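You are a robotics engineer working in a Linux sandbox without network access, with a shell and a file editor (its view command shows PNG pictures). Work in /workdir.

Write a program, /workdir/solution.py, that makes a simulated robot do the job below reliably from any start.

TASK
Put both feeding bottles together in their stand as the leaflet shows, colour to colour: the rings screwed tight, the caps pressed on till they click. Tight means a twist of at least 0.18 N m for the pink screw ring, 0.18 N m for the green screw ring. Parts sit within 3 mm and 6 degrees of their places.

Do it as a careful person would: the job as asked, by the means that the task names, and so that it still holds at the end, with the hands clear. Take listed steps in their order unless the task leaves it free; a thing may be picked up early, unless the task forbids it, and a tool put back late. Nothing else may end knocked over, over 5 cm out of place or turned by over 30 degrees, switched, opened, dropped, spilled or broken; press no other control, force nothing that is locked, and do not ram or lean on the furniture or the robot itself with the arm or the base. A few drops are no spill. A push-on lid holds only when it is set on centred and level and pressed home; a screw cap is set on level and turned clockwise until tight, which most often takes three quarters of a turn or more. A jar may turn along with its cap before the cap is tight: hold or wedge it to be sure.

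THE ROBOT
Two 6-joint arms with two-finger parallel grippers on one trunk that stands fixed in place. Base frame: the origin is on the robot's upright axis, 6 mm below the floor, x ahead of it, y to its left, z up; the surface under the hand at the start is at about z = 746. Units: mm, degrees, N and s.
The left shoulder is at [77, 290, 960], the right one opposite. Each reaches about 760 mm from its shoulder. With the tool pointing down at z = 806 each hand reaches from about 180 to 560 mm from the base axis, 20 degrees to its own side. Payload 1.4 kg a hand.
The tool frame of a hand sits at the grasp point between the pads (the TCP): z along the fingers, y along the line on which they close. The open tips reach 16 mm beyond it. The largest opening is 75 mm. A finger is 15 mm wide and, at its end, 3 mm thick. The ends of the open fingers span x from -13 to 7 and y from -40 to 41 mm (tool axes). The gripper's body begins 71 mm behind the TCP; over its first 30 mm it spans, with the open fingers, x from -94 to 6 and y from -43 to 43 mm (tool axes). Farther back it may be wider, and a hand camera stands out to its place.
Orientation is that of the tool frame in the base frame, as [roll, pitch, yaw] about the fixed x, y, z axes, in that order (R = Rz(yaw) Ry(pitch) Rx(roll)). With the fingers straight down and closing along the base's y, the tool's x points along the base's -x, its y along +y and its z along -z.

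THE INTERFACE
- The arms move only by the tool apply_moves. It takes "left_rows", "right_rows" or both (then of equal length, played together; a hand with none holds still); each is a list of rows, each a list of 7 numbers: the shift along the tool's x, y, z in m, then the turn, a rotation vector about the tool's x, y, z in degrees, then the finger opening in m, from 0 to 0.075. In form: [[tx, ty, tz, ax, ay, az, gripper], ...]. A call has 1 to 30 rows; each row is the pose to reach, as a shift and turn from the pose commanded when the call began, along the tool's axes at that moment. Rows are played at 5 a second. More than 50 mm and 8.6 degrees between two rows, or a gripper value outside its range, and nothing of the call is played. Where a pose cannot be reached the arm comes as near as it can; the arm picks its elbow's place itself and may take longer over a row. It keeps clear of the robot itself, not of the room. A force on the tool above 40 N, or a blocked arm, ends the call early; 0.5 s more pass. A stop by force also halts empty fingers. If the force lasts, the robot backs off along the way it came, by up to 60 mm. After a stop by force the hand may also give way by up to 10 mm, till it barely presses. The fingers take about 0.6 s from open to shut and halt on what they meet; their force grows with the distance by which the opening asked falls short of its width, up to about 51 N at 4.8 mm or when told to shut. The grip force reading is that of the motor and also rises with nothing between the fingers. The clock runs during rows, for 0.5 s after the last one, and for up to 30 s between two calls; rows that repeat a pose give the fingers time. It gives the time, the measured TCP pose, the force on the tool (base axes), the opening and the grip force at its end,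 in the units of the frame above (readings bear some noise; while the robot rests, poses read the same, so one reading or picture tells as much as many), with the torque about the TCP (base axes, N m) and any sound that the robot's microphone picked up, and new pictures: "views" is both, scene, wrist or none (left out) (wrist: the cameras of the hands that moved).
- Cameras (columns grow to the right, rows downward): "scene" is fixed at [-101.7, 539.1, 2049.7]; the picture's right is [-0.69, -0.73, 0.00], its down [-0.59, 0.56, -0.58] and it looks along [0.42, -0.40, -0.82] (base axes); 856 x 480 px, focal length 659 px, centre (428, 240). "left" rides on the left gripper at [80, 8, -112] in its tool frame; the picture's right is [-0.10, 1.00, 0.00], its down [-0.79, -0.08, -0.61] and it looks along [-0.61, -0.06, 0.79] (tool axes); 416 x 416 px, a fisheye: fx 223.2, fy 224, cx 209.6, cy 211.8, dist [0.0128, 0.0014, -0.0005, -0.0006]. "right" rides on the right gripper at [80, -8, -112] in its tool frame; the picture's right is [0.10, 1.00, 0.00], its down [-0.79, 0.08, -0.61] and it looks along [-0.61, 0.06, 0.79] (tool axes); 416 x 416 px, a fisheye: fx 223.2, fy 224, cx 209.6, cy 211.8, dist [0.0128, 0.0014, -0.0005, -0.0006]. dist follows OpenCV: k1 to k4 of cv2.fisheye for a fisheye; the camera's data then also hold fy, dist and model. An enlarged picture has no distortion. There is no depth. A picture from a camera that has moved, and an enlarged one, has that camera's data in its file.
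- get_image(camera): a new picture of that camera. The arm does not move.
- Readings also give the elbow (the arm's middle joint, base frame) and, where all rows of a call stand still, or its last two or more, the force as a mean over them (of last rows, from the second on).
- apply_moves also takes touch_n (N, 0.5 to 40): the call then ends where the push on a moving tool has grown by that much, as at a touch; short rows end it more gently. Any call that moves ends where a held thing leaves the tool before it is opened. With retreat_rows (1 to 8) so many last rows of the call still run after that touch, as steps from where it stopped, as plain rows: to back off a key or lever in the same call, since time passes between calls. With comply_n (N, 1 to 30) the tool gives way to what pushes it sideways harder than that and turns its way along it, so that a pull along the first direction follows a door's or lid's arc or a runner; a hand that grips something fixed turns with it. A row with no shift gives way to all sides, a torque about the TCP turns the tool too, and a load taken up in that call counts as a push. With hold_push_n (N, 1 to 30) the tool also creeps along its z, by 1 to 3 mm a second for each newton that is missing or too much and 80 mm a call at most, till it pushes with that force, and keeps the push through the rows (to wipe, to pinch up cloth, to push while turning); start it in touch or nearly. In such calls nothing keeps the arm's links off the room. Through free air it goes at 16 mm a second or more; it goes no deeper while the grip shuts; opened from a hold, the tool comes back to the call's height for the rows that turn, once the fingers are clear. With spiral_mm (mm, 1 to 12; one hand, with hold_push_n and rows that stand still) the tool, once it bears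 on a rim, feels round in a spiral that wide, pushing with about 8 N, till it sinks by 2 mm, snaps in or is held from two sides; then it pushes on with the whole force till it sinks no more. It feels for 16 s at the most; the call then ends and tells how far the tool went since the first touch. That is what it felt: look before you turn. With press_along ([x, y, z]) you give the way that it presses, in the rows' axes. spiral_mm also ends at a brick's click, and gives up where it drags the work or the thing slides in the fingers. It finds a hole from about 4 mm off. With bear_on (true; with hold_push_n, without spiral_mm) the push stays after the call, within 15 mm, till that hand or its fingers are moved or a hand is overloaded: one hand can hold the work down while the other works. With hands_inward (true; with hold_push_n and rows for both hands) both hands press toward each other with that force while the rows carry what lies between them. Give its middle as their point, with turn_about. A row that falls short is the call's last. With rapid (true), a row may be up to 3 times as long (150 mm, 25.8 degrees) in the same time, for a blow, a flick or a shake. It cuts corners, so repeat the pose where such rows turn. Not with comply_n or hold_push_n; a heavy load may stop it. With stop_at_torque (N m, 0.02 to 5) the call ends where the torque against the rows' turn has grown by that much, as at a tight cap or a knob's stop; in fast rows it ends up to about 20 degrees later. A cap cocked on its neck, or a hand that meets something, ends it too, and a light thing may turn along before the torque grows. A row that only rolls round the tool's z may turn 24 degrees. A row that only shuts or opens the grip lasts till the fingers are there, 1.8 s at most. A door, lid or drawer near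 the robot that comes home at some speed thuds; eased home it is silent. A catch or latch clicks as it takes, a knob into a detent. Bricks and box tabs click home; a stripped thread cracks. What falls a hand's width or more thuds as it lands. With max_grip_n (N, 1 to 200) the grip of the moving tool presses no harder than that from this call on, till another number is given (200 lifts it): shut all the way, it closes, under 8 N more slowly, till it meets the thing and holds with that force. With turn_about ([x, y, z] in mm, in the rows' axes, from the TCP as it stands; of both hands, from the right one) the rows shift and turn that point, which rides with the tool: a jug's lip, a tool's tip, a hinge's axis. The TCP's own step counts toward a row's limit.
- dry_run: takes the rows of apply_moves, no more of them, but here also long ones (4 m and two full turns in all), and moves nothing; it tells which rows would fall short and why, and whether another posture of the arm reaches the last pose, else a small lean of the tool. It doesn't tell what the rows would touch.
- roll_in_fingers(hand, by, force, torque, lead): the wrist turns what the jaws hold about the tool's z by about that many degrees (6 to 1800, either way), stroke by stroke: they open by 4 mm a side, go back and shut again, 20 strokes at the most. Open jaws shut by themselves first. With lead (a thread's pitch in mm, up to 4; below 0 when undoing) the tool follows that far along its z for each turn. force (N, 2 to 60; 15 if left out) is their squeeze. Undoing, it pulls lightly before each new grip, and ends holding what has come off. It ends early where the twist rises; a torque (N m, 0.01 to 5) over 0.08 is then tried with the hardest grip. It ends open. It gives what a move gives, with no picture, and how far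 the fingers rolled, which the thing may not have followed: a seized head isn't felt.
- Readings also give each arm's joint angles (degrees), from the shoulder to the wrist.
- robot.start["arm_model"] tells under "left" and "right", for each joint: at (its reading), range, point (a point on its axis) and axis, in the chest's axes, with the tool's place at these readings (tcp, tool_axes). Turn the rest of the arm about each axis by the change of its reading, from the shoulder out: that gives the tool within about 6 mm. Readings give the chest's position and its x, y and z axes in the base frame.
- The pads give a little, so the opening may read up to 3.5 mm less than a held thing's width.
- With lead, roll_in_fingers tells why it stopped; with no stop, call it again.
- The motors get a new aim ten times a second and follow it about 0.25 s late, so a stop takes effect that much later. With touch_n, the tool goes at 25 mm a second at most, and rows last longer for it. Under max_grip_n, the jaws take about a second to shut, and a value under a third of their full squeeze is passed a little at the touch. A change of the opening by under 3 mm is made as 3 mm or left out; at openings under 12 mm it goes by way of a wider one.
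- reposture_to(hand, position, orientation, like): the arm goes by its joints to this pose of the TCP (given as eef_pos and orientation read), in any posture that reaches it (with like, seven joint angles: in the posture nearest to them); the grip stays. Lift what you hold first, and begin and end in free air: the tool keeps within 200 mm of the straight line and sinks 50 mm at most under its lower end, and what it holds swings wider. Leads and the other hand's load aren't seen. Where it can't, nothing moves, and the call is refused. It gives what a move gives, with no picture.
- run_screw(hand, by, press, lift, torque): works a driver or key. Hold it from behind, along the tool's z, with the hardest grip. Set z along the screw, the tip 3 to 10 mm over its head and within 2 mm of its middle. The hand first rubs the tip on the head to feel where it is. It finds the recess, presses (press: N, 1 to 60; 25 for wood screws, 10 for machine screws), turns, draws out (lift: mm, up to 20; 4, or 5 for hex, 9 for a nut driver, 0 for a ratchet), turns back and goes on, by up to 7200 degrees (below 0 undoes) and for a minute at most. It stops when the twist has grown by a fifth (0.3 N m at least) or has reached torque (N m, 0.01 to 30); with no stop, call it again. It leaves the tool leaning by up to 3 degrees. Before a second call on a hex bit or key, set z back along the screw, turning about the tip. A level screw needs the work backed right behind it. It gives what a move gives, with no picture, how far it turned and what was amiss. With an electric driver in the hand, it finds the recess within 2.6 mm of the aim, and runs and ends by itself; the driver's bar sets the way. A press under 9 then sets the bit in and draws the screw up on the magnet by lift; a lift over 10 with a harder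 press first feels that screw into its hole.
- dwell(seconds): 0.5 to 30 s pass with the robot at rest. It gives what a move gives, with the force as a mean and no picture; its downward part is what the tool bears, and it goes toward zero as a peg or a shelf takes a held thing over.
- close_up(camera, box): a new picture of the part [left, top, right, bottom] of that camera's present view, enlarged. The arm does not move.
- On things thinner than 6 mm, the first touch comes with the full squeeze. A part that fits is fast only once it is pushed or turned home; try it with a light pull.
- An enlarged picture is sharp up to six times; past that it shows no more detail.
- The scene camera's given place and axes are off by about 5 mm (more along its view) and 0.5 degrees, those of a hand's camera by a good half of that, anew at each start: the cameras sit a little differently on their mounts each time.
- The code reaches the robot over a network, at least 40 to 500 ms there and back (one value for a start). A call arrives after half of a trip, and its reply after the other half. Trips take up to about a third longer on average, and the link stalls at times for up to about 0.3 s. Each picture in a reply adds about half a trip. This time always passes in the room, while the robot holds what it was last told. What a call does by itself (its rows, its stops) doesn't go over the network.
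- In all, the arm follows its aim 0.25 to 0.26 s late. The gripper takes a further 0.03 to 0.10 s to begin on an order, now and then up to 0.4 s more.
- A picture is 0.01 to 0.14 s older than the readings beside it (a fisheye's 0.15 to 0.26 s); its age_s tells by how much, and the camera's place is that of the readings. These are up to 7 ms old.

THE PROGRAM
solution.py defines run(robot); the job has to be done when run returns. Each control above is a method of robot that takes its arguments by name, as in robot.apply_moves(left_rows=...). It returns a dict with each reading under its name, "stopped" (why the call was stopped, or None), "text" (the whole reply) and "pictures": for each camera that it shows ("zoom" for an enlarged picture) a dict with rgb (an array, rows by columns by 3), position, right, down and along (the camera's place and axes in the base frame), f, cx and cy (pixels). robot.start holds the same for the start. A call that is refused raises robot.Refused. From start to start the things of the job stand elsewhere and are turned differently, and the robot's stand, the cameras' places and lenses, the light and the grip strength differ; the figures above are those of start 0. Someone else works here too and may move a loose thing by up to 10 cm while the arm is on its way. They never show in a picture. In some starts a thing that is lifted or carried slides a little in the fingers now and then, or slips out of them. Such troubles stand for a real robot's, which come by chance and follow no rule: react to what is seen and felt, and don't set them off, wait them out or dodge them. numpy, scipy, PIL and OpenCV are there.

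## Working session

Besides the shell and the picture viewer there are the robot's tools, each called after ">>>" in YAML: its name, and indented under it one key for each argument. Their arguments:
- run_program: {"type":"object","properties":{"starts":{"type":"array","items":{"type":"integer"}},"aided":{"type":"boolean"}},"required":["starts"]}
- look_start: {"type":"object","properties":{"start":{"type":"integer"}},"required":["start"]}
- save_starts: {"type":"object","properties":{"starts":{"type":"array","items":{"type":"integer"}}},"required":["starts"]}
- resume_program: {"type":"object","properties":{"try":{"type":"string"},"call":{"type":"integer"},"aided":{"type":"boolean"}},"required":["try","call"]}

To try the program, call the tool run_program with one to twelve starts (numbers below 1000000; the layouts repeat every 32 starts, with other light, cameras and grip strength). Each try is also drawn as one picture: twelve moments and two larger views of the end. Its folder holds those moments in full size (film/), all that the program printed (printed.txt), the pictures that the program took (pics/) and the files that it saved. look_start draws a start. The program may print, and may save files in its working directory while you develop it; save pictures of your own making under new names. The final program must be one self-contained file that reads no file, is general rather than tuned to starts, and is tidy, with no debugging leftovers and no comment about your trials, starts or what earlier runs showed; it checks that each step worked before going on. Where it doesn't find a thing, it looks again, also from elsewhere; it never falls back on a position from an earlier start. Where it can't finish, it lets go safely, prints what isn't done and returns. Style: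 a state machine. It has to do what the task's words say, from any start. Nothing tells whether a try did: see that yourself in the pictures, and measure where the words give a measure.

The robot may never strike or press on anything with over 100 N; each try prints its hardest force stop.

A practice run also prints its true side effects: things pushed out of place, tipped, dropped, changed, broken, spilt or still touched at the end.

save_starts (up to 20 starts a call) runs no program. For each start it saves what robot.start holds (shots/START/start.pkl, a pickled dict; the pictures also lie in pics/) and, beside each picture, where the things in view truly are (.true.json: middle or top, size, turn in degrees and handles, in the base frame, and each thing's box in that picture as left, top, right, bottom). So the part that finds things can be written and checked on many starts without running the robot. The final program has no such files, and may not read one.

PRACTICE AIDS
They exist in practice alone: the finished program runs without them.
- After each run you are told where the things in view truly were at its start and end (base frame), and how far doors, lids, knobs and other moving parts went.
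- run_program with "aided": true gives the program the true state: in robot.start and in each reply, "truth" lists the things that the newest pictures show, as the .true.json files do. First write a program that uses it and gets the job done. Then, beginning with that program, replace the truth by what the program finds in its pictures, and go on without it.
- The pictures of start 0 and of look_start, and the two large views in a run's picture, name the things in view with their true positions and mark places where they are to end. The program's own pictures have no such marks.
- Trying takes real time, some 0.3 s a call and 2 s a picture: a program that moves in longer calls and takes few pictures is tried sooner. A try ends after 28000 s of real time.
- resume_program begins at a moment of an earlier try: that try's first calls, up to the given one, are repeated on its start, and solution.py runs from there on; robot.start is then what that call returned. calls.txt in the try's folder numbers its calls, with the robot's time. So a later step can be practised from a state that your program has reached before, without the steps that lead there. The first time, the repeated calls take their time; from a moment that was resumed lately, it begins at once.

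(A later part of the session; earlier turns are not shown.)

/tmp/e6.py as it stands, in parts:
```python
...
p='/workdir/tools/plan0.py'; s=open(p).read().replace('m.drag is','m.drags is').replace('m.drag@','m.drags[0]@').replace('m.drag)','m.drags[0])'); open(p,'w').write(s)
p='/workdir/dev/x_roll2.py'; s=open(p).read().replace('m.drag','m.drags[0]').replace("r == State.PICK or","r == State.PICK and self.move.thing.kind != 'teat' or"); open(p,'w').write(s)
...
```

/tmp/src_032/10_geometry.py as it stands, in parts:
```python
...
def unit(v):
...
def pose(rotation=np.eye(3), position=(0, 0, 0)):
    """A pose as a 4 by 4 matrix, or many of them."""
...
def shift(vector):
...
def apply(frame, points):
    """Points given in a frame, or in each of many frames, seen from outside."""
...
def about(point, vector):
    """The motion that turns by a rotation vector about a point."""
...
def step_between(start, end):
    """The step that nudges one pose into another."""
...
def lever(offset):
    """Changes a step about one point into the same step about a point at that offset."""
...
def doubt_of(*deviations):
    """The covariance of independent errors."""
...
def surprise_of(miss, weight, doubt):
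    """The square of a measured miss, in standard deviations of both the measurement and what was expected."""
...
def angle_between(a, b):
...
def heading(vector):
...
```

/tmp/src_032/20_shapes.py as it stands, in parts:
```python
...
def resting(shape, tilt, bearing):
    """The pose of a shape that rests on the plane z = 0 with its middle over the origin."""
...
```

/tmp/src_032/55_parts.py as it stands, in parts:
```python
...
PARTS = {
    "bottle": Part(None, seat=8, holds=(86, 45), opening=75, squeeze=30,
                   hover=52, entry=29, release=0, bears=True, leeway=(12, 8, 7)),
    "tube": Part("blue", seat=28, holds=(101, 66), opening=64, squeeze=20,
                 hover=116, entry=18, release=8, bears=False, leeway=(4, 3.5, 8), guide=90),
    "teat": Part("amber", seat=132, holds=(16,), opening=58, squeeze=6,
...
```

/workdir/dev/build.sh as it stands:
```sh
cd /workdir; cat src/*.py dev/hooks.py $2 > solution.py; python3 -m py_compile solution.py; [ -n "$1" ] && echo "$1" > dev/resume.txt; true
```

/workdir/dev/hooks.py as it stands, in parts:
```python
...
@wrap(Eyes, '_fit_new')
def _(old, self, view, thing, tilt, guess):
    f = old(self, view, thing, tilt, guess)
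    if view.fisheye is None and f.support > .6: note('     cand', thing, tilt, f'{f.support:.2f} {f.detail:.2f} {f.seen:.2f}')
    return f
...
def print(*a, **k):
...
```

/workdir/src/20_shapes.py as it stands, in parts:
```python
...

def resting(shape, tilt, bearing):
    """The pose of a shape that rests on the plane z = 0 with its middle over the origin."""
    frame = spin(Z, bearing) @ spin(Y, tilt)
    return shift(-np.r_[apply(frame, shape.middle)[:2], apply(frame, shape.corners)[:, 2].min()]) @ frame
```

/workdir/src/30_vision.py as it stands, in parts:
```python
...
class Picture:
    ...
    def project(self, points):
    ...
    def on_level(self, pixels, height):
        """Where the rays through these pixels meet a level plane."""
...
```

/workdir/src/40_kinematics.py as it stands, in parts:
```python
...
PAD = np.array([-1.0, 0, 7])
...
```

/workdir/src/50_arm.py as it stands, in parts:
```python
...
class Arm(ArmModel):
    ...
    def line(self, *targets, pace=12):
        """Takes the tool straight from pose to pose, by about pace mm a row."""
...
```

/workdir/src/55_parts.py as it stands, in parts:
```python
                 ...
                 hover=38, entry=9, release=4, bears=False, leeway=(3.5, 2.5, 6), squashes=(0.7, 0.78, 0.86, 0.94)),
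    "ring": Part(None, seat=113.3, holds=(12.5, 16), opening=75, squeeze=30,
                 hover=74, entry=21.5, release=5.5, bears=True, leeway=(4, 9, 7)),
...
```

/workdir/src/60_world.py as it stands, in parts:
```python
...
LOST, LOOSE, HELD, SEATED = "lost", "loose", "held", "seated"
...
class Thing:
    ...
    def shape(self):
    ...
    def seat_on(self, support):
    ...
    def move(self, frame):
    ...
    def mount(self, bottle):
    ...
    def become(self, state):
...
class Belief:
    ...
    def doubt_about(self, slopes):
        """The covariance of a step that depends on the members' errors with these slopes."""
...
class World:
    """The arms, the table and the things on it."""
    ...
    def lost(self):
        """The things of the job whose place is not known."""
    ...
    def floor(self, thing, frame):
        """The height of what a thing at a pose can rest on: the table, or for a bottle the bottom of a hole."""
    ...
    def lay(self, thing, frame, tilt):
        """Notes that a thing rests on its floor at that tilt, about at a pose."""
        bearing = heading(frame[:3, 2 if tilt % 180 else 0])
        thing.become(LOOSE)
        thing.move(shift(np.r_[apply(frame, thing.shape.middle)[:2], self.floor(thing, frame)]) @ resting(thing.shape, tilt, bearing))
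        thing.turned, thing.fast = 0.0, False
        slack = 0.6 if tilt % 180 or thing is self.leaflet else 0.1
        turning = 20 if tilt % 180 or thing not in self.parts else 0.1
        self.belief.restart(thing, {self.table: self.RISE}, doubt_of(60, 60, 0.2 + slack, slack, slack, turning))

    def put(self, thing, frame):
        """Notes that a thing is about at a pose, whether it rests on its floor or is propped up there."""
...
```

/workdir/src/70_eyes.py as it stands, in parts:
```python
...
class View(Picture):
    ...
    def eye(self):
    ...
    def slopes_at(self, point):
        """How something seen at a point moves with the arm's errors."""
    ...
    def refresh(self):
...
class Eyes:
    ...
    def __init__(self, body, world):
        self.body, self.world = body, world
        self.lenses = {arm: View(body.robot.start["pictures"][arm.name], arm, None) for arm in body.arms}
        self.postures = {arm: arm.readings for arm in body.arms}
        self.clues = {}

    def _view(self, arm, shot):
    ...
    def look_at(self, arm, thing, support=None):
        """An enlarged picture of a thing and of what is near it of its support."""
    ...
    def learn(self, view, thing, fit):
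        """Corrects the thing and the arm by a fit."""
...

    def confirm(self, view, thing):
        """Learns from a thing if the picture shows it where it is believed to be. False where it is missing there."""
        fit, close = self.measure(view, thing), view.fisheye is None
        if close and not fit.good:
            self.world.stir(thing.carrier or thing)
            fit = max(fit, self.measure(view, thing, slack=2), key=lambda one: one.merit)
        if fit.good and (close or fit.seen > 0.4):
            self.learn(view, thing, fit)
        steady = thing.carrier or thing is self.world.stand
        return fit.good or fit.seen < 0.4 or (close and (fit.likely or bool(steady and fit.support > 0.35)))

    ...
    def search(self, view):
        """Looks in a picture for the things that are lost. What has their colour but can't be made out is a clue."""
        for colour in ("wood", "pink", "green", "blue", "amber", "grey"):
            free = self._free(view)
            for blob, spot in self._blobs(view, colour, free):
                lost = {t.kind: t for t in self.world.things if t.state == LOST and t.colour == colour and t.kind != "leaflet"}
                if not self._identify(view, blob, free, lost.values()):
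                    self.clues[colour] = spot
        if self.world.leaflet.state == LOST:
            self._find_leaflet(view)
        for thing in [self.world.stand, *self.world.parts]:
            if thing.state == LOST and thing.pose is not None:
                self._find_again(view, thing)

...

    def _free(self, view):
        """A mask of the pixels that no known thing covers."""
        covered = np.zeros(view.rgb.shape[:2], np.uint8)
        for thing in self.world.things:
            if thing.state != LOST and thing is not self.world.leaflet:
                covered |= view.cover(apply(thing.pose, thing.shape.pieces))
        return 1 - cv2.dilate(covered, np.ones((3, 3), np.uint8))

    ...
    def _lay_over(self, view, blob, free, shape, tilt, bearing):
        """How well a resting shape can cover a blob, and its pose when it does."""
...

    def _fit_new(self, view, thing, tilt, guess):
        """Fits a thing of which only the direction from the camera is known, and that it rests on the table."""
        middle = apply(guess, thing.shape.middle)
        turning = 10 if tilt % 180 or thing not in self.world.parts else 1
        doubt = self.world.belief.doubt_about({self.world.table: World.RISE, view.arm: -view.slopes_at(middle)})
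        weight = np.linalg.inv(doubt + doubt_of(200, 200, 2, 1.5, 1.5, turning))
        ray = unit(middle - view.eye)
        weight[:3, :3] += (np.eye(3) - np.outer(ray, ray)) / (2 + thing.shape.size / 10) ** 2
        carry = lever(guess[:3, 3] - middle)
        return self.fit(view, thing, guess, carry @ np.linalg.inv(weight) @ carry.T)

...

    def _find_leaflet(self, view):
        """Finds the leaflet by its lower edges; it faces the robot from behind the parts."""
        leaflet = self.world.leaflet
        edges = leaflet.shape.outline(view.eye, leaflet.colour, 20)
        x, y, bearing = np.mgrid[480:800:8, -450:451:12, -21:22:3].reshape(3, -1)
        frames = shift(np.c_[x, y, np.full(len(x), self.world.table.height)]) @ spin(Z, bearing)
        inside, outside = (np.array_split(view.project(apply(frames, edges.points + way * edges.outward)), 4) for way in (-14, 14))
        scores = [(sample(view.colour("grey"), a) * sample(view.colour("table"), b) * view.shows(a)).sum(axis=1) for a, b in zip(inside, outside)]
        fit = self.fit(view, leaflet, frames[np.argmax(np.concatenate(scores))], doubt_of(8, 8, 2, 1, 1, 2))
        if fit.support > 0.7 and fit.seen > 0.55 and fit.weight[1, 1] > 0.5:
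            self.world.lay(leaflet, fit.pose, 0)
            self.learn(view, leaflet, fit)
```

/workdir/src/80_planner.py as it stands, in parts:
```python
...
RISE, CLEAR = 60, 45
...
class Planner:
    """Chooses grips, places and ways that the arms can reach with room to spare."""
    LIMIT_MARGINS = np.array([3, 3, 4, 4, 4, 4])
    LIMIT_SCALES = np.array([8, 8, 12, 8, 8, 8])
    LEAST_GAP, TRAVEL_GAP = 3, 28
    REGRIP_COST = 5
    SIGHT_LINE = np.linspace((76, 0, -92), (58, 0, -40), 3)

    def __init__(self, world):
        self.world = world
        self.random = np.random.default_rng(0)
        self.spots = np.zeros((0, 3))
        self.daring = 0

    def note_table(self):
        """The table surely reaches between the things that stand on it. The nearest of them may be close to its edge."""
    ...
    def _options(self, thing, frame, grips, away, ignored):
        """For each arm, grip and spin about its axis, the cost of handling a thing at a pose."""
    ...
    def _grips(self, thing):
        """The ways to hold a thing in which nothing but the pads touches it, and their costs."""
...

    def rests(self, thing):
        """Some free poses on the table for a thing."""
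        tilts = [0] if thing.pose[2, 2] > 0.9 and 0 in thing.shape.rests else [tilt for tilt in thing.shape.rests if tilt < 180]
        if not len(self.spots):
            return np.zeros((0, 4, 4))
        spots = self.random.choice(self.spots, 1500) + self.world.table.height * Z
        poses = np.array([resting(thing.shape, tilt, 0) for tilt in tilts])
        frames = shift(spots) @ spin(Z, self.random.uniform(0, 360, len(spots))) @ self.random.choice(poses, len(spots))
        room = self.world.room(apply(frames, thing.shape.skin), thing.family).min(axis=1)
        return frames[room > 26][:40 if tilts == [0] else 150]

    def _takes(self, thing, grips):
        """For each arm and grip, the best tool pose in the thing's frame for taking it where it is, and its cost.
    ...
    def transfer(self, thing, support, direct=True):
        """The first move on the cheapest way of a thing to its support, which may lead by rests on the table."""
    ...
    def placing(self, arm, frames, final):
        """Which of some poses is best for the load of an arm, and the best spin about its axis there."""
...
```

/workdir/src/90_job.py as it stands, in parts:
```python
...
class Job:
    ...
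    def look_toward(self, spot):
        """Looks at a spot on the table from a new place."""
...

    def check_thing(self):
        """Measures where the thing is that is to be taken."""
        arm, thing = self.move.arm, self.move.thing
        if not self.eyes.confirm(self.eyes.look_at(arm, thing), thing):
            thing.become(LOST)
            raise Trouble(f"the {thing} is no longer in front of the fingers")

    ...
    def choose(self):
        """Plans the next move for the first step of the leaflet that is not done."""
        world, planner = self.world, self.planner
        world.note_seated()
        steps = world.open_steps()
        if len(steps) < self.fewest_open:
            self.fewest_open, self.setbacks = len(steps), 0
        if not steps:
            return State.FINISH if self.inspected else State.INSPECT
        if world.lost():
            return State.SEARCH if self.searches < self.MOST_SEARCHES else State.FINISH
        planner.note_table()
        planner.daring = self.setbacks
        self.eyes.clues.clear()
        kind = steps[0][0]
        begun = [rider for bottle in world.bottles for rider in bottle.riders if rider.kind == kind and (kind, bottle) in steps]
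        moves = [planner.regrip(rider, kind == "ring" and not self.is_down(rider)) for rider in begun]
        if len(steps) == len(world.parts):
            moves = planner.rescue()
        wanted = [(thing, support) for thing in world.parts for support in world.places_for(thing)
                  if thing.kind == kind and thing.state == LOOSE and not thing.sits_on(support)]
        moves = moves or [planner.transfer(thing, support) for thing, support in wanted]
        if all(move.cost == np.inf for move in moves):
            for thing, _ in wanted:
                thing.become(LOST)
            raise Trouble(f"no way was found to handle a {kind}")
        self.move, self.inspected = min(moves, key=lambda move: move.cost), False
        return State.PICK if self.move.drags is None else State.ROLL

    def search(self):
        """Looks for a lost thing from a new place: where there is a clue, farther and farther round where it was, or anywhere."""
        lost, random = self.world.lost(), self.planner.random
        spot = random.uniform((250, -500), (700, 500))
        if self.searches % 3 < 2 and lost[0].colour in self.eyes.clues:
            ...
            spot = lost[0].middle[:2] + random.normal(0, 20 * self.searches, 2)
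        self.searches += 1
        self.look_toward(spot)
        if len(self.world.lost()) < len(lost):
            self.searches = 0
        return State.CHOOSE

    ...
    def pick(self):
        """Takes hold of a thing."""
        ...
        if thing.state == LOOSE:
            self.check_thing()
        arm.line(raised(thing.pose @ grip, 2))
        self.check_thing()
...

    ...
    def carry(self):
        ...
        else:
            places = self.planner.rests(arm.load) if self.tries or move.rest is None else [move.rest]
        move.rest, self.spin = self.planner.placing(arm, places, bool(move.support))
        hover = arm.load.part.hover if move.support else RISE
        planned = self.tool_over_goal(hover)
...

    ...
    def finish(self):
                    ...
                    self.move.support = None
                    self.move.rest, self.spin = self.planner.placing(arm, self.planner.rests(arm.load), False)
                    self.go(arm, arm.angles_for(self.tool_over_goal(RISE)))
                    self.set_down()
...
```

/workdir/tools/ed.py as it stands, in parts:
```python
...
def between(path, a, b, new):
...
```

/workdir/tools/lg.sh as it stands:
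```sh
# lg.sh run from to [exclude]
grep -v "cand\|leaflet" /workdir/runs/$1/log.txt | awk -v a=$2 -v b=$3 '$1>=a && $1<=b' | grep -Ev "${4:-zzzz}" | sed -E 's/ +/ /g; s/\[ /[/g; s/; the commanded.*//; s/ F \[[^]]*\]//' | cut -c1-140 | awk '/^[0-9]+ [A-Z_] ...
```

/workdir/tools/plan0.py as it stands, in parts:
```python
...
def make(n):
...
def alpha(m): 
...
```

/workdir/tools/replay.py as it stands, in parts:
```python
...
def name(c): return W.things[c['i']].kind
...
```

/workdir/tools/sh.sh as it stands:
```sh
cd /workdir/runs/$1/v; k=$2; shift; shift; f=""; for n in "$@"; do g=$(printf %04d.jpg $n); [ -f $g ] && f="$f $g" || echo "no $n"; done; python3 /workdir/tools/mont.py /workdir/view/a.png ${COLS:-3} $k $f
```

```bash
cd /workdir && export OMP_NUM_THREADS=1 OPENBLAS_NUM_THREADS=1 && cat > tools/flip.py <<'E'
import sys;sys.path.insert(0,'/workdir/tools');from plan0 import *
def flip(n,kind,tilt,b=40):
    w=make(n);p=Planner(w);p.note_table();out=[];t0=time.time()
    for k in PARTS:
        if k==kind: break
        for t,bo in zip([t for t in w.parts if t.kind==k],w.bottles):
            t.move(t.seat_on(w.stand if k=='bottle' else bo))
            if k!='bottle': t.mount(bo)
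    t=[t for t in w.parts if t.kind==kind][0]
    w.lay(t,shift(t.middle)@resting(t.shape,tilt,b),tilt)
    for _ in range(5):
        m=p.transfer(t,w.stand if kind=='bottle' else w.bottles[0])
        if m.cost==np.inf: out.append('FAIL');break
        if m.drags is not None: out.append('ROLL');break
        out.append(f'{m.arm.name[0]}{alpha(m):.0f}:{m.cost:.0f}')
        if m.support: break
        t.move(m.rest);out.append(f'>{angle_between(m.rest[:3,2],Z):.0f}')
    print(n,kind,tilt,*out,f'{time.time()-t0:.0f}s',flush=True)
for n in map(int,sys.argv[3:]): flip(n,sys.argv[1],float(sys.argv[2]),n*47)
E
(python3 tools/flip.py ring 180 1 3 7 13; python3 tools/flip.py ring 90 1 3 7 13; python3 tools/flip.py cap 180 1 3) & (python3 tools/flip.py bottle 120 1 3 7 13;python3 tools/flip.py cap 90 1 3 7 13; python3 tools/flip.py teat 110.4 1 3 7 13); wait
```

```text
1 ring 180.0 FAIL 13s
1 bottle 120.0 l-95:20 >90 l65:9 21s
3 ring 180.0 FAIL 9s
3 bottle 120.0 r75:10 6s
7 ring 180.0 FAIL 10s
7 bottle 120.0 r115:13 >90 r65:4 7s
13 bottle 120.0 r-65:8 0s
1 cap 90.0 r85:7 6s
3 cap 90.0 r55:4 0s
7 cap 90.0 r75:6 0s
13 cap 90.0 r-65:5 0s
13 ring 180.0 FAIL 12s
1 ring 90.0 l65:9 0s
1 teat 110.4 r85:8 7s
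3 teat 110.4 FAIL 1s
3 ring 90.0 l-65:15 >90 r55:10 10s
7 teat 110.4 r115:14 >110 r85:8 10s
13 teat 110.4 r-65:7 0s
7 ring 90.0 l105:20 >90 l65:14 20s
13 ring 90.0 l-105:23 >90 l65:14 27s
1 cap 180.0 r-135:11 >101 r75:5 7s
3 cap 180.0 l-135:11 >101 l75:5 6s
```

```bash
cd /workdir && export OMP_NUM_THREADS=1 OPENBLAS_NUM_THREADS=1 && cat > /tmp/t.py <<'E'
import sys;sys.path.insert(0,'/workdir/tools');from plan0 import *
def flip(n,kind,tilt,b=40):
    w=make(n);p=Planner(w);p.note_table();out=[];t0=time.time()
    for k in PARTS:
        if k==kind: break
        for t,bo in zip([t for t in w.parts if t.kind==k],w.bottles):
            t.move(t.seat_on(w.stand if k=='bottle' else bo))
            if k!='bottle': t.mount(bo)
    t=[t for t in w.parts if t.kind==kind][0]
    w.lay(t,shift(t.middle)@resting(t.shape,tilt,b),tilt)
    g,c=p._grips(t);takes,start=p._takes(t,g)
    al=np.degrees(np.arctan2(-g[:,2,0],-g[:,2,2]));h=apply(g,PAD[None])[:,0,2]
    print(t.middle,'grips',al[h==h[0]]);print('start',[(int(a),int(b),int(s)) for a,b,s in zip(al,h,start.min(axis=0)) if s<np.inf])
    R=p.rests(t);R=R[R[:,2,2]<.5]
    st=np.array([p._options(t,r,g,RISE*Z,t.family).min(axis=2) for r in R]).min(axis=(0,1))
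    print('side',[(int(a),int(b),int(s)) for a,b,s in zip(al,h,st) if s<np.inf])
flip(1,'ring',180);flip(3,'teat',110.4,141)
E
python3 /tmp/t.py; grep -n "^PAD\|^FINGERTIP\|^FINGER_BALLS" -A2 src/*.py
```

```text
[356. 311. 760.] grips [-175. -165. -155. -145. -135. -125. -115. -105.  -95.  -85.  -75.  -65.  -55.  -25.  -15.   15.   35.   45.   55.   65.   75.   85.   95.  105.  115.  125.  135.  145.  155.  165.  175.]
start [(-175, 12, 1), (-165, 12, 1), (-155, 12, 1), (-145, 12, 1), (-135, 12, 2), (155, 12, 3), (165, 12, 3), (175, 12, 2)]
side [(-125, 12, 1), (-115, 12, 0), (-104, 12, 0), (-95, 12, 0), (-85, 12, 0), (-75, 12, 0), (-65, 12, 0), (-54, 12, 0), (-44, 12, 0), (-35, 12, 2), (55, 12, 1), (65, 12, 0), (75, 12, 0), (85, 12, 0), (95, 12, 0), (105, 12, 0), (115, 12, 0), (125, 12, 0), (135, 12, 0), (145, 12, 2), (-125, 16, 1), (-115, 16, 0), (-104, 16, 0), (-95, 15, 0), (-85, 16, 0), (-75, 15, 0), (-65, 16, 0), (-54, 16, 0), (-44, 16, 0), (-35, 16, 2), (55, 16, 1), (65, 16, 0), (75, 16, 0), (85, 16, 0), (95, 16, 0), (105, 16, 0), (115, 16, 0), (125, 16, 0), (135, 16, 0), (145, 16, 2)]
[ 719. -236.  758.] grips [-125. -115.  -65.  -55.  -45.  -35.  -25.  -15.   15.   25.   35.   45.   55.   65.   75.   85.   95.  105.  115.  125.]
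start []
side [(-125, 16, 0), (-115, 16, 0), (-75, 15, 0), (-65, 16, 0), (85, 16, 1), (95, 16, 0), (105, 16, 0), (115, 16, 0), (125, 16, 0)]
src/40_kinematics.py:12:PAD = np.array([-1.0, 0, 7])
src/40_kinematics.py-13-SHELF = box((-90, 170), (-440, 440), (790, 858))
src/40_kinematics.py-14-
--
src/40_kinematics.py:16:FINGER_BALLS = np.array([(x, r, z, r + slack) for x, z, r, slack in (
src/40_kinematics.py-17-    (-4, 14, 2, 0), (5, 10.5, 2, 0), (-10, 8, 2, 0), (-2, 5, 2.5, 0), (4.5, 2, 2.5, 0), (-16, -1, 3, 0), (-6, -3, 3, 0),
src/40_kinematics.py-18-    (3.5, -8, 3.5, 0), (-24, -10, 3.5, 0), (-11, -12, 4, 0), (2, -19, 5, 1), (-34, -22, 6, 1), (-17, -23, 6, 1),
```

```bash
cd /workdir && export OMP_NUM_THREADS=1 OPENBLAS_NUM_THREADS=1 && grep -n "def on_level" -A8 src/30*.py && grep -n "def surprise_of" -A4 src/*.py && python3 - <<'E'
import sys;sys.path.insert(0,'tools');from ed import *
sub(55,'holds=(12.5, 16)','holds=(12.5, 16, 8)')
sub(80,'''    def rests(self, thing):
        """Some free poses on the table for a thing."""
        tilts = [0] if thing.pose[2, 2] > 0.9 and 0 in thing.shape.rests else [tilt for tilt in thing.shape.rests if tilt < 180]
''','''    def rests(self, thing, as_it_is=False):
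        """Some free poses on the table for a thing, in which it keeps still or else just keeps its tilt."""
        tilts = [0] if thing.pose[2, 2] > 0.9 and 0 in thing.shape.rests else [tilt for tilt in thing.shape.rests if tilt < 180]
        if as_it_is:
            tilts = [angle_between(thing.pose[:3, 2], Z)]
''')
sub(90,'''        else:
            places = self.planner.rests(arm.load) if self.tries or move.rest is None else [move.rest]
''','''        elif self.tries or move.rest is None:
            places = self.planner.rests(arm.load, as_it_is=self.tries > self.MOST_TRIES_A_HOLD)
        else:
            places = [move.rest]
''')
sub(90,'''                    self.move.rest, self.spin = self.planner.placing(arm, self.planner.rests(arm.load), False)
''','''                    rests = self.planner.rests(arm.load, as_it_is=self.tries > self.MOST_TRIES_A_HOLD)
                    self.move.rest, self.spin = self.planner.placing(arm, rests, False)
''')
E
python3 tools/flip.py ring 180 1 3 & python3 tools/flip.py ring 180 7 13; wait
```

```text
92:    def on_level(self, pixels, height):
93-        """Where the rays through these pixels meet a level plane."""
94-        rays = self.rays(pixels)
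95-        return self.place[:3, 3] + rays * (height - self.place[2, 3]) / np.minimum(rays[..., 2:], -1e-3)
96-
97-    def scale(self, point):
98-        """Pixels per mm near a point."""
99-        local = (point - self.place[:3, 3]) @ self.place[:3, :3]
100-        return self.focal[0] / max(local[2] if self.fisheye is None else norm(local), 20)
src/10_geometry.py:100:def surprise_of(miss, weight, doubt):
src/10_geometry.py-101-    """The square of a measured miss, in standard deviations of both the measurement and what was expected."""
src/10_geometry.py-102-    return miss @ np.linalg.solve(np.eye(6) + weight @ doubt, weight) @ miss
src/10_geometry.py-103-
src/10_geometry.py-104-
1 ring 180.0 l145:40 >90 l65:9 21s
3 ring 180.0 l145:41 >90 r55:11 15s
7 ring 180.0 l145:44 >90 r75:13 36s
13 ring 180.0 l145:41 >90 r75:10 20s
```

```bash
cd /workdir && export OMP_NUM_THREADS=1 OPENBLAS_NUM_THREADS=1 && sed -i "s/^flip(1,'ring',180).*/PARTS['ring'].holds=(12.5,9,6);flip(1,'ring',180)/; s/    print('side'.*//" /tmp/t.py && python3 /tmp/t.py; sed -n 14,50p src/40*.py
```

```text
[356. 311. 760.] grips [-175. -165. -155. -145. -135. -125. -115. -105.  -95.  -85.  -75.  -65.  -55.  -25.  -15.   15.   35.   45.   55.   65.   75.   85.   95.  105.  115.  125.  135.  145.  155.  165.  175.]
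start [(-175, 12, 1), (-165, 12, 1), (-155, 12, 1), (-145, 12, 1), (-135, 12, 2), (155, 12, 3), (165, 12, 3), (175, 12, 2), (-175, 9, 0), (-165, 9, 0), (-155, 9, 1), (-145, 9, 1), (-135, 9, 1), (155, 9, 1), (165, 9, 0), (175, 9, 0), (-175, 6, 0), (-165, 6, 0), (-155, 6, 1), (-145, 6, 1), (-135, 6, 1), (145, 6, 5), (155, 6, 0), (165, 6, 0), (175, 6, 0)]

# Balls (x, y, z, radius) that fill a finger from its inner face, the rest of the hand, and links of the arm.
FINGER_BALLS = np.array([(x, r, z, r + slack) for x, z, r, slack in (
    (-4, 14, 2, 0), (5, 10.5, 2, 0), (-10, 8, 2, 0), (-2, 5, 2.5, 0), (4.5, 2, 2.5, 0), (-16, -1, 3, 0), (-6, -3, 3, 0),
    (3.5, -8, 3.5, 0), (-24, -10, 3.5, 0), (-11, -12, 4, 0), (2, -19, 5, 1), (-34, -22, 6, 1), (-17, -23, 6, 1),
    (0, -32, 8, 1), (-48, -34, 9, 1), (-24, -36, 9, 1), (-4, -50, 12, 2), (-28, -52, 12, 2), (-50, -52, 12, 2),
    (-68, -49, 12, 2), (-85, -54, 12, 2))])
CAMERA_BALLS = np.vstack([[0, 0, 0, 15], np.c_[apply(spin(Y, -37.6), box(*[(-11, 11)] * 3).corners), np.full(8, 5)]]) + [85, 8, -119, 0]
HAND_BALLS = np.vstack([
    [(x, y, -81, 24) for x in (-12, -44, -76) for y in (-26, 0, 26)],
    [(x, y, z, 11) for x in (1, -86) for y in (-39, 39) for z in (-68, -93)],
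    [(-44, 0, z, 35) for z in (-115, -145, -175)],
    [(x, 4, -116, 10) for x in (0, 20, 40, 60)],
    CAMERA_BALLS])
LINK_BALLS = {1: np.array([(0, 0, z, 52) for z in (0, 66, 132, 198, 264)]),
              2: np.array([(x, 0, 60, 46) for x in (0, 50, 100, 150, 200, 245)]),
              3: np.array([(30, 0, -35, 40), (46, 0, -88, 38)])}


def link_frames(angles):
    """The frames after each joint, from the shoulder, for one set of joint angles or many."""
    turns = (place @ spin(axis, angle) for place, axis, angle in zip(JOINT_PLACES, JOINT_AXES, np.moveaxis(angles, -1, 0)))
    return list(itertools.accumulate(turns, np.matmul))


def tool_frame(angles):
    return link_frames(angles)[-1] @ TOOL


def joint_angles(tools):
    """The joint angles for tool poses. Toward a pose beyond its reach, the arm is stretched as far as it may."""
    wrist = tools @ inverse(TOOL)
    bearing = heading(wrist[..., :3, 3])
    wrist = spin(Z, -bearing) @ wrist
    pitch = np.arctan2(wrist[..., 0, 2], wrist[..., 2, 2])
    out, up = wrist[..., 0, 3] - 20 + 74 * np.sin(pitch), wrist[..., 2, 3] + 74 * np.cos(pitch)
    upper, fore = 264, np.hypot(245, 60)
```

```bash
cd /workdir && export OMP_NUM_THREADS=1 OPENBLAS_NUM_THREADS=1 && python3 - <<'E'
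import sys;sys.path.insert(0,'tools');from ed import *
sub(55,'holds=(12.5, 16, 8)','holds=(12.5, 16)')
sub(80,'''        tilts = [0] if thing.pose[2, 2] > 0.9 and 0 in thing.shape.rests else [tilt for tilt in thing.shape.rests if tilt < 180]
        if as_it_is:
            tilts = [angle_between(thing.pose[:3, 2], Z)]
''','''        tilts = [tilt for tilt in thing.shape.rests if tilt < 180]
        if as_it_is:
            tilts = [angle_between(thing.pose[:3, 2], Z)]
        elif abs(thing.pose[2, 2]) > 0.9:
            tilts = tilts[:1] if thing.pose[2, 2] > 0 else [self.TIPPED]
''')
sub(80,'''    REGRIP_COST = 5
''','''    REGRIP_COST = 5
    TIPPED = 104  # the tilt from which a thing that stood on its head falls on its side
''')
between(70,'    def _fit_new(self','    def _find_leaflet','''    def _fit_new(self, view, thing, tilt, guess, slack):
        """Fits a thing of which only the direction from the camera is known, and that it rests on the table at that tilt."""
        frame = shift(self.world.table.height * Z) @ resting(thing.shape, tilt, bearing_of(guess, tilt))
        middle = view.on_level(view.project(apply(guess, thing.shape.middle)), apply(frame, thing.shape.middle)[2])
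        frame = shift(middle * [1, 1, 0]) @ frame
        turning = 10 if tilt % 180 or thing not in self.world.parts else 1
        doubt = self.world.belief.doubt_about({self.world.table: World.RISE, view.arm: -view.slopes_at(middle)})
        weight = np.linalg.inv(doubt + doubt_of(200, 200, 2 * slack, 1.5 * slack, 1.5 * slack, turning))
        ray = unit(middle - view.eye)
        weight[:3, :3] += (np.eye(3) - np.outer(ray, ray)) / (2 + thing.shape.size / 10) ** 2
        carry = lever(frame[:3, 3] - middle)
        doubt = carry @ np.linalg.inv(weight) @ carry.T
        fit = self.fit(view, thing, frame, doubt)
        fit.support -= max(surprise_of(step_between(frame, fit.pose), fit.weight, doubt) - 15, 0) / 150
        return fit

    def _identify(self, view, blob, free, things, propped):
        """Finds out which of the things a blob is, and how it rests or is propped up. Tells whether it is one of them."""
        guesses, slack = [], 8 if propped else 1
        for thing in things:
            for tilt in range(0, 181, 30) if propped else thing.shape.rests:
                bearings = range(0, 360, 15) if tilt % 180 or thing not in self.world.parts else [0]
                laid = sorted((self._lay_over(view, blob, free, thing.shape, tilt, bearing) for bearing in bearings), key=lambda one: -one[0])
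                guesses += [(overlap, thing, tilt, frame) for overlap, frame in laid[:4]]
        least = max([0.55] + [guess[0] for guess in guesses]) - 0.22
        rough = [(self._fit_new(view, thing, tilt, frame, slack), thing, tilt) for overlap, thing, tilt, frame in guesses if overlap > least]
        rough = sorted((one for one in rough if one[0].merit > 0.55 and one[0].seen > 0.55), key=lambda one: -one[0].merit)
        if not rough:
            return False
        close = self.close(view.arm, apply(rough[0][0].pose, rough[0][1].shape.corners), 25)
        guesses = [(thing, tilt, fit.pose) for fit, thing, tilt in rough]
        guesses += [(thing, 0, frame) for thing, tilt, frame in guesses if tilt == 180]
        fit, thing, tilt = max(((self._fit_new(close, thing, tilt, frame, slack), thing, tilt) for thing, tilt, frame in guesses),
                               key=lambda one: one[0].merit + 0.04 * (one[2] == 0))
        if fit.support < (0.8 if propped or tilt == 180 else 0.72) or fit.seen < (0.75 if propped else 0.55):
            return False
        if propped:
            self.world.put(thing, fit.pose)
        else:
            self.world.lay(thing, fit.pose, tilt)
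        self.learn(close, thing, fit)
        view.refresh()
        return True

''')
sub(70,'''                if not self._identify(view, blob, free, lost.values()):
                    self.clues[colour] = spot
''','''                fallen = [thing for thing in lost.values() if self.thorough and thing.pose is not None and thing.kind in PARTS]
                if not self._identify(view, blob, free, lost.values(), False) and not self._identify(view, blob, free, fallen, True):
                    self.clues[colour] = spot
''')
sub(70,'''        self.clues = {}
''','''        self.clues, self.thorough = {}, False
''')
sub(70,'''    def confirm(self, view, thing):
''','''    def confirm(self, view, thing, strict=False):
''')
sub(70,'''(close and (fit.likely or bool(steady and fit.support > 0.35)))''','''(close and ((fit.likely and not strict) or bool(steady and fit.support > 0.35)))''')
sub(90,'''        if not self.eyes.confirm(self.eyes.look_at(arm, thing), thing):''','''        if not self.eyes.confirm(self.eyes.look_at(arm, thing), thing, strict):''')
sub(90,'''    def check_thing(self):''','''    def check_thing(self, strict=False):''')
sub(90,'''            self.check_thing()
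        arm.line(raised''','''            self.check_thing(strict=self.setbacks < self.MOST_SETBACKS / 2)
        arm.line(raised''')
sub(90,'''        self.searches += 1
        self.look_toward(spot)
''','''        self.searches += 1
        self.eyes.thorough = self.searches > 2
        self.look_toward(spot)
''')
sub(90,'''        self.eyes.clues.clear()
''','''        self.eyes.clues, self.eyes.thorough = {}, False
''')
sub(60,'''        bearing = heading(frame[:3, 2 if tilt % 180 else 0])
        thing.become(LOOSE)
        thing.move(shift(np.r_[apply(frame, thing.shape.middle)[:2], self.floor(thing, frame)]) @ resting(thing.shape, tilt, bearing))
''','''        spot = np.r_[apply(frame, thing.shape.middle)[:2], self.floor(thing, frame)]
        thing.become(LOOSE)
        thing.move(shift(spot) @ resting(thing.shape, tilt, bearing_of(frame, tilt)))
''')
sub(20,'''def resting(shape, tilt, bearing):''','''def bearing_of(frame, tilt):
    """Which way a shape points that rests at that tilt."""
    return heading(frame[:3, 2 if tilt % 180 else 0])


def resting(shape, tilt, bearing):''')
sub('dev/hooks.py','''def _(old, self, view, thing, tilt, guess):
    f = old(self, view, thing, tilt, guess)''','''def _(old, self, view, thing, tilt, guess, slack):
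    f = old(self, view, thing, tilt, guess, slack)''')
E
python3 tools/flip.py ring 180 1 3 & python3 tools/flip.py ring 180 7 13; wait; ls runs/044_start16/st | sed -n '/0417/,/0424/p' | tr '\n' ' '; cat dev/x_drop.py
```

```text
7 ring 180.0 l-135:27 >104 l65:19 15s
1 ring 180.0 l-135:21 >104 l75:12 23s
3 ring 180.0 l-135:19 >104 l75:11 6s
13 ring 180.0 l155:36 >104 l115:16 >90 r75:10 22s
0417_RECOVER 0418_RELEASE 0420_CHECK 0422_CHOOSE 0422_SEARCH 0424_CHOOSE Job.MOST_SETBACKS = 6
DEV.rng = np.random.default_rng(START); DEV.drop = None; DEV.drops = 0
@wrap(Job, 'pick')
def _(old, self):
    r = old(self); DEV.drop = None
    if r == State.LIFT and DEV.drops < 3 and DEV.rng.random() < .22: DEV.drop = DEV.rng.choice(['lift', 'go', 'go', 'go'])
    return r
@wrap(Arm, 'follow')
def _(old, self, path, *a, **k):
    if self.load and len(path) > 3 and (DEV.drop, DEV.state) in (('lift', State.LIFT), ('go', State.CARRY), ('go', State.CLAMP)):
        DEV.drop = None; DEV.drops += 1; n = DEV.rng.integers(1, len(path) - 1); old(self, path[:n], rest=0)
        self.gap = min(self.opening + 14, 75); old(self, path[n:n + 1]); self.gap = 0; self.play([self.command] * 3)
        raise Trouble(f"DROP {self.load} {n}/{len(path)} {self.load.middle}")
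    old(self, path, *a, **k)
@wrap(Job, 'choose')
def _(old, self): return State.FINISH if DEV.calls > 760 else old(self)
```

```bash
cd /workdir && bash dev/build.sh 044_start16/st/0422_SEARCH
```

```text
(no output)
```

>>> resume_program:
  try: "044_start16"
  call: 422
  aided: true

```text
start 16: the program ran to its end; ended at 1168 s after 123 calls; force stops 0; side effects: none; picture: runs/045_start16/film.png
truly, at the start (base frame, mm): beech bottle stand middle [405.0, 27.0, 758.0], turned -134.0 degrees; pink feeding bottle middle [440.0, -265.0, 803.0], turned 43.0 degrees; blue vent tube middle [452.0, 416.0, 752.0], turned -16.0 degrees; amber teat middle [525.0, -360.0, 760.0], turned -15.0 degrees; green feeding bottle middle [461.0, 229.0, 803.0], turned -179.0 degrees; blue vent tube middle [594.0, -89.0, 752.0], turned -80.0 degrees; amber teat middle [431.0, 300.0, 760.0], turned 81.0 degrees; pink screw ring middle [646.0, 198.0, 752.0], turned -176.0 degrees; pink teat cap middle [321.0, -280.0, 765.0], turned -162.0 degrees; green screw ring middle [318.0, -159.0, 752.0], turned -50.0 degrees; green teat cap middle [555.0, -214.0, 765.0], turned -146.0 degrees
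truly, at the end (base frame, mm): beech bottle stand middle [403.0, 28.0, 758.0], turned -135.0 degrees; pink feeding bottle middle [450.0, 35.0, 853.0], turned 166.0 degrees; blue vent tube middle [448.0, 41.0, 833.0], turned -154.0 degrees; amber teat middle [365.0, -10.0, 900.0], turned -162.0 degrees; green feeding bottle middle [366.0, -9.0, 811.0], turned -50.0 degrees; amber teat middle [443.0, 59.0, 768.0], turned 60.0 degrees; pink screw ring middle [445.0, 53.0, 793.0], turned -178.0 degrees; pink teat cap middle [321.0, -280.0, 765.0], turned -162.0 degrees; green screw ring middle [366.0, -9.0, 873.0], turned -35.0 degrees; green teat cap middle [555.0, -214.0, 765.0], turned -146.0 degrees
468 check: the pink bottle does not sit in its place
545 Not done: the bottle step of the pink bottle, the tube step of the pink bottle, the teat step of the pink bottle, the ring step of the pink bottle, the cap step of the pink bottle, the cap step of the green bottle
```

```bash
cd /workdir && bash tools/lg.sh 045_start16 422 470 'miss wood|settle|line' | cut -c1-200 | head -70
```

```text
SEARCH CHOOSE SEARCH CHOOSE SEARCH 429 saw l wood stand 0.66 0.76 s0 [401.8 28.4 757.6] err [-0.2 0.4 -0.4] tilt 0/0
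CHOOSE SEARCH CHOOSE SEARCH CHOOSE SEARCH CHOOSE SEARCH 440 saw l pink bottle 0.99 1.00 s0 [379.5 123.4 785. ] err [-17.5 15.4 -12. ] tilt 61/120
CHOOSE 440 PICK left pink bottle to wood stand cost 11 alpha 65 h 86 [-28. 41. 2. -43. -9. -19.] 
442 miss pink ring 0.00 0.75
443 miss pink ring 0.00 0.75
443 miss pink ring 0.20 0.52
443 LOST pink ring
444 saw l pink bottle 1.00 1.00 s0 [379.6 123.3 785. ] err [-17.4 15.3 -12. ] tilt 61/120
446 saw l pink bottle 1.00 1.00 s0 [379.7 123.3 784.7] err [-17.3 15.3 -12.3] tilt 61/120
448 shut 51.0
LIFT CARRY 452 in hand True pink bottle 1.00 0.72 0 [-0.3 0.2 0. -0. -0.4 0.1] err [-0.7 1. -26.4] tilt 1/179
ALIGN 456 saw l wood stand 0.88 0.61 s5 [402.4 28. 757.9] err [0.4 -0. -0.1] tilt 0/0
456 in hand True pink bottle 1.00 0.73 0 [-0.4 0.3 -0. -0.1 -0.1 0.1] err [-1. 1.2 -25.5] tilt 1/179
LOWER RELEASE CHECK 468 saw l wood stand 0.87 0.64 s1 [402.5 28.3 757.9] err [-0.5 0.3 -0.1] tilt 0/0
468 find_at False pink bottle ['0.16 1.00', '0.28 1.00'] [4.3 -6.2 14. -3. -0.5 79.4]
468 LOST pink bottle
468 PRINT check: the pink bottle does not sit in its place
RECOVER CHOOSE SEARCH 
```

```bash
cd /workdir && bash tools/sh.sh 045_start16 0.6 431 433 435 439 440 444; sed -n 22,120p src/20*.py; sed -n 185,204p src/20*.py
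```

```text
no 435


class Lathe:
    """A solid of revolution, given as corners (radius, height, kind of the face that follows)."""
    CELL, BORDER = 0.25, 20

    def __init__(self, *corners, rests):
        self.profile = np.array([c[:2] for c in corners], float)
        self.faces = [c[2] if len(c) > 2 else PAINT for c in corners[:-1]]
        self.rests = rests
        self.radius, self.height = self.profile.max(axis=0)
        self.middle = np.array([0, 0, self.height / 2])
        self.size = np.hypot(self.radius, self.height / 2)
        rims = np.array([circle(r, z, 16) for r, z in self.profile])
        self.corners = rims.reshape(-1, 3)
        self.pieces = np.concatenate([rims[:-1], rims[1:]], axis=1)
        self.painted = self.pieces[np.array(self.faces) == PAINT]
        cells = np.int32(np.round((self.profile + [0, self.BORDER]) / self.CELL))
        section = cv2.fillPoly(np.zeros(cells.max(axis=0)[::-1] + int(self.BORDER / self.CELL), np.uint8), [cells], 1)
        self.distances = np.float32(self.CELL * (distance_transform_edt(1 - section) - distance_transform_edt(section)))

    def distance(self, points):
        """How far points lie outside the solid; below zero inside it."""
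        spots = np.stack([points[..., 2] + self.BORDER, np.hypot(points[..., 0], points[..., 1])]) / self.CELL + 0.5
        row, column = (np.clip(spot, 0, count - 1) for spot, count in zip(spots, self.distances.shape))
        near = self.distances[row.astype(int), column.astype(int)]
        return np.copysign(np.hypot(near, self.CELL * np.hypot(spots[0] - row, spots[1] - column)), near)

    def radius_at(self, height):
        inside = self.distances[int(round((height + self.BORDER) / self.CELL))] < 0
        return self.CELL * np.flatnonzero(inside).max()

    @cached_property
    def skin(self):
        """Points spread over the surface."""
        heights = np.linspace(0.5, self.height - 0.5, int(self.height / 11) + 2)
        return np.vstack([circle(self.radius_at(z), z, int(self.radius_at(z) / 4) + 2) for z in heights])

    def outline(self, eye, colour, spacing):
        """The edges that show from the point eye."""
        radii, heights = self.profile.T
        ways = unit(np.diff(self.profile, axis=0))
        normals = np.c_[ways[:, 1], -ways[:, 0]]
        distance, bearing = np.hypot(eye[0], eye[1]), np.arctan2(eye[1], eye[0])
        pieces = []

        def spun(vector, angles):
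            vector = np.broadcast_to(vector, (len(angles), 2))
            return np.stack([vector[:, 0] * np.cos(angles), vector[:, 0] * np.sin(angles), vector[:, 1]], axis=1)

        def faces_eye(i, angles):
            return normals[i, 0] * (distance * np.cos(angles - bearing) - radii[i]) + normals[i, 1] * (eye[2] - heights[i]) > 0

        def gleams(i):
            return normals[i, 1] > 0.95 and 0 < eye[2] - heights[i] < 0.4 * distance

        for i in range(1, len(radii) - 1):
            before, after = self.faces[i - 1], self.faces[i]
            angles = np.arange(0, 2 * np.pi, min(spacing / radii[i], 0.5))
            first, second = faces_eye(i - 1, angles), faces_eye(i, angles)
            if before == after == HOLLOW or ways[i] @ normals[i - 1] > 0.01:
                continue
            if after == HOLLOW:
                shown, outward, name = first, ways[i - 1], "any"
            elif before == HOLLOW:
                shown, outward, name = second, -ways[i], "any"
            elif before != after:
                shown, outward, name = first & second, ways[i - 1] if before == PAINT else -ways[i], colour
            else:
                shown, outward = first != second, normals[i - 1] + normals[i]
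                name = colour if after == PAINT and not gleams(i) else "any"
            angles = angles[shown]
            pieces.append((spun(self.profile[i], angles), spun([1, 0], angles + np.pi / 2), spun(outward, angles), name))
        for i in np.flatnonzero(normals[:, 0] > 0.01):
            cosine = (radii[i] - normals[i, 1] * (eye[2] - heights[i]) / normals[i, 0]) / max(distance, 1e-6)
            for angle in bearing + np.arccos(cosine) * np.array([1, -1]) if abs(cosine) < 1 else ():
                start, end = spun(self.profile[i:i + 2], [angle, angle])
                count = int(norm(np.cross(end - start, unit(eye - start))) / spacing)
                along, angles = start + np.outer((np.arange(count) + 0.5) / count, end - start), np.full(count, angle)
                pieces.append((along, spun(ways[i], angles), spun(normals[i], angles), colour if self.faces[i] == PAINT else "any"))
        edges = Outline.joined(pieces)
        steps = np.arange(1.5, max(self.height, 50), 2.0)[:, None] * unit(eye - edges.points)[:, None]
        covered = self.distance(edges.points[:, None] + steps).min(axis=1) < -0.4
        if GLASS not in self.faces:
            covered |= (self.distance(edges.points[:, None] - steps).min(axis=1) < -0.4) & (edges.colours != "any")
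        return edges.part(~covered)


class Squashed:
    """A soft shape that the fingers have narrowed along its y axis."""

    def __init__(self, shape, share):
        self.shape, self.factors = shape, np.array([1, share, 1])
        self.middle, self.size = shape.middle, shape.size

    def outline(self, eye, colour, spacing):
        edges = self.shape.outline(eye / self.factors, colour, spacing)
        return Outline(edges.points * self.factors, edges.tangents * self.factors, edges.outward, edges.colours)

# The rests are the tilts of a part's axis at which it can stand or lie on the table.
SHAPES = {
    "stand": StandShape(),
    "leaflet": LeafletShape(),
    "block": box((-60, 60), (-28, 28), (0, 36)),
    "bottle": Lathe((0, 0, GLASS), (23.5, 0, GLASS), (26, 2.5, GLASS), (26.15, 60, PAINT), (26.15, 92, GLASS),
                    (26, 98, GLASS), (23.7, 104, GLASS), (17.5, 111, GLASS), (18, 114, GLASS), (18, 126, GLASS),
                    (15.8, 126, HOLLOW), (15.8, 110, HOLLOW), (0, 110), rests=(0, 90, 180)),
    "tube": Lathe((0, 0), (3.8, 0), (5, 2), (5, 80), (14.6, 92), (15, 98), (18, 98), (18, 104), (9.5, 104),
                  (9.2, 108.7), (7.5, 112), (5.3, 112, HOLLOW), (5.3, 106, HOLLOW), (0, 106), rests=(82.3,)),
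    "tube's head": Lathe((0, 98), (18, 98), (18, 104), (9.5, 104), (9.2, 108.7), (7.5, 112),
                         (5.3, 112, HOLLOW), (5.3, 106, HOLLOW), (0, 106), rests=()),
    "teat": Lathe((0, 0), (18, 0), (18, 2.6), (13.7, 2.6), (13.2, 13.5), (12.6, 15.5), (10.5, 20.9), (5.9, 26.7),
                  (5.5, 30.6), (6, 34.9), (4.5, 38.8), (0, 40), rests=(0, 110.4)),
    "ring": Lathe((19, 20.5, HOLLOW), (19, 0), (24.4, 0), (24.4, 16.2), (22, 16.2), (22, 21.8), (20.8, 23.5),
                  (14, 23.5, HOLLOW), (14, 20.5, HOLLOW), (19, 20.5), rests=(0, 90, 180)),
    "cap": Lathe((0, 0), (25, 0), (25, 28.4), (22.6, 40.3), (17.2, 48.9), (0, 50), rests=(0, 90, 101.4, 180)),
}
```

View /workdir/view/a.png

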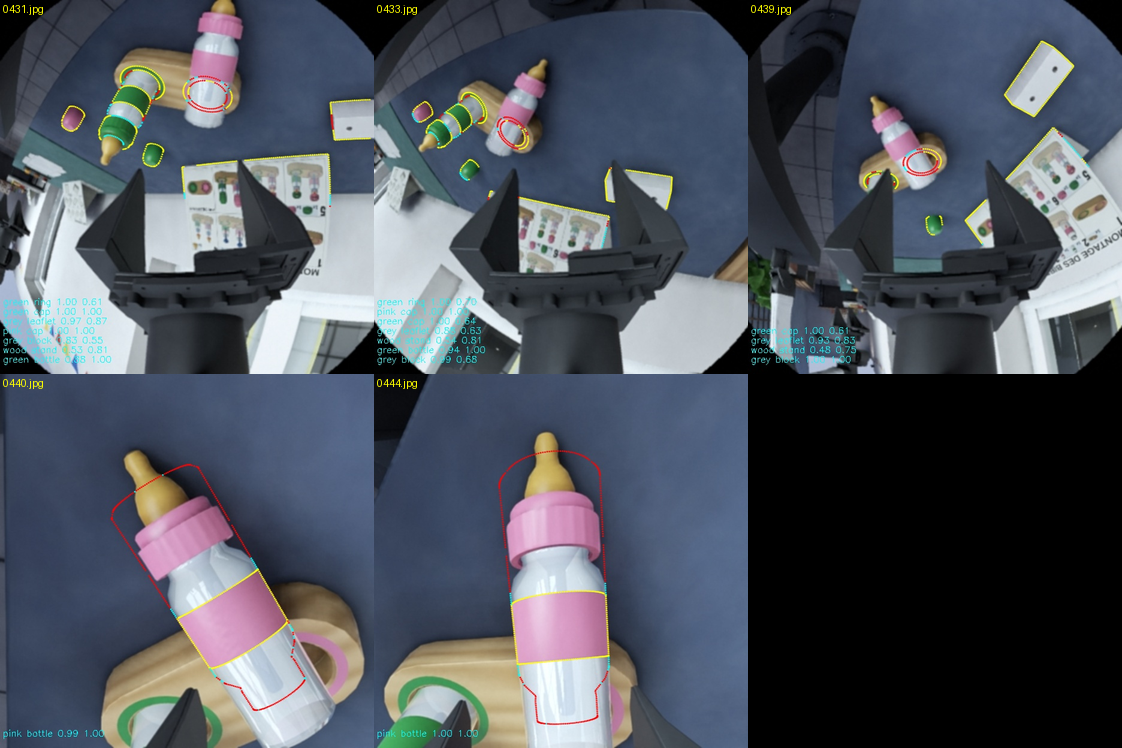

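```bash
cd /workdir && grep -n "def about" -A4 src/10*.py && python3 - <<'E'
import sys;sys.path.insert(0,'tools');from ed import *
sub(70,'''        guesses += [(thing, 0, frame) for thing, tilt, frame in guesses if tilt == 180]
''','''        guesses += [(thing, 180 - tilt, frame @ about(thing.shape.painted.mean(axis=(0, 1)), 180 * X))
                    for thing, tilt, frame in guesses if tilt and (propped or 180 - tilt in thing.shape.rests)]
''')
sub(70,'''            free = self._free(view)
''','''            free = self._free(view, [self.world.stand] if self.thorough and colour != "amber" else [])
''')
sub(70,'''    def _free(self, view):''','''    def _free(self, view, ignored):''')
sub(70,'''            if thing.state != LOST and thing is not self.world.leaflet:
                covered''','''            if thing.state != LOST and thing not in [self.world.leaflet, *ignored]:
                covered''')
E
bash dev/build.sh 044_start16/st/0422_SEARCH
```

```text
66:def about(point, vector):
67-    """The motion that turns by a rotation vector about a point."""
68-    rotation = turn(vector)
69-    return pose(rotation, point - rotation @ point)
70-
```

>>> resume_program:
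  try: "044_start16"
  call: 422
  aided: true

```text
start 16: the program ran to its end; ended at 1162 s after 158 calls; force stops 0; side effects: none; picture: runs/046_start16/film.png
truly, at the start (base frame, mm): beech bottle stand middle [405.0, 27.0, 758.0], turned -134.0 degrees; pink feeding bottle middle [440.0, -265.0, 803.0], turned 43.0 degrees; blue vent tube middle [452.0, 416.0, 752.0], turned -16.0 degrees; amber teat middle [525.0, -360.0, 760.0], turned -15.0 degrees; green feeding bottle middle [461.0, 229.0, 803.0], turned -179.0 degrees; blue vent tube middle [594.0, -89.0, 752.0], turned -80.0 degrees; amber teat middle [431.0, 300.0, 760.0], turned 81.0 degrees; pink screw ring middle [646.0, 198.0, 752.0], turned -176.0 degrees; pink teat cap middle [321.0, -280.0, 765.0], turned -162.0 degrees; green screw ring middle [318.0, -159.0, 752.0], turned -50.0 degrees; green teat cap middle [555.0, -214.0, 765.0], turned -146.0 degrees
truly, at the end (base frame, mm): beech bottle stand middle [402.0, 28.0, 758.0], turned -135.0 degrees; pink feeding bottle middle [438.0, 66.0, 811.0], turned 32.0 degrees; blue vent tube middle [438.0, 66.0, 832.0], turned -10.0 degrees; green feeding bottle middle [365.0, -9.0, 811.0], turned -49.0 degrees; blue vent tube middle [365.0, -10.0, 832.0], turned 1.0 degrees; pink screw ring middle [438.0, 66.0, 873.0], turned 16.0 degrees; pink teat cap middle [438.0, 66.0, 903.0], turned -167.0 degrees; green screw ring middle [365.0, -9.0, 873.0], turned -35.0 degrees; green teat cap middle [365.0, -9.0, 903.0], turned -107.0 degrees
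580 Both bottles are put together in their stand.
```

```bash
cd /workdir && grep -n "DEBUG" -B2 -A2 src/*.py | head -20; cat > dev/final.sh <<'E'
cd /workdir; cat src/*.py | grep -v '# DEBUG$' > solution.py; python3 -m py_compile solution.py; wc solution.py
E
sed -i 's/DEV.calls > 760/DEV.calls > 900/' dev/x_drop.py; bash dev/build.sh '' dev/x_drop.py
```

```text
src/30_vision.py-12-}
src/30_vision.py-13-TINT_RANGE, TINT_CELLS = 1.6, 256
src/30_vision.py:14:import collections; TRACES = collections.deque(maxlen=1)  # DEBUG
src/30_vision.py-15-
src/30_vision.py-16-
--
src/30_vision.py-258-    agree = found * (abs(offsets - slopes @ step) < max(0.9, 0.45 * scale))
src/30_vision.py-259-    weight = weight[:6, :6] - weight[:6, 6:] @ np.linalg.solve((weight + prior)[6:, 6:], weight[6:, :6])
src/30_vision.py:260:    TRACES.append((picture, pixels, agree))  # DEBUG
src/30_vision.py-261-    inside = pixels - max(2, 1.5 * scale) * normals
src/30_vision.py-262-    filled = sum(sample(picture.colour(name), inside[edges.colours == name]).sum() for name in set(edges.colours[~plain]))
```

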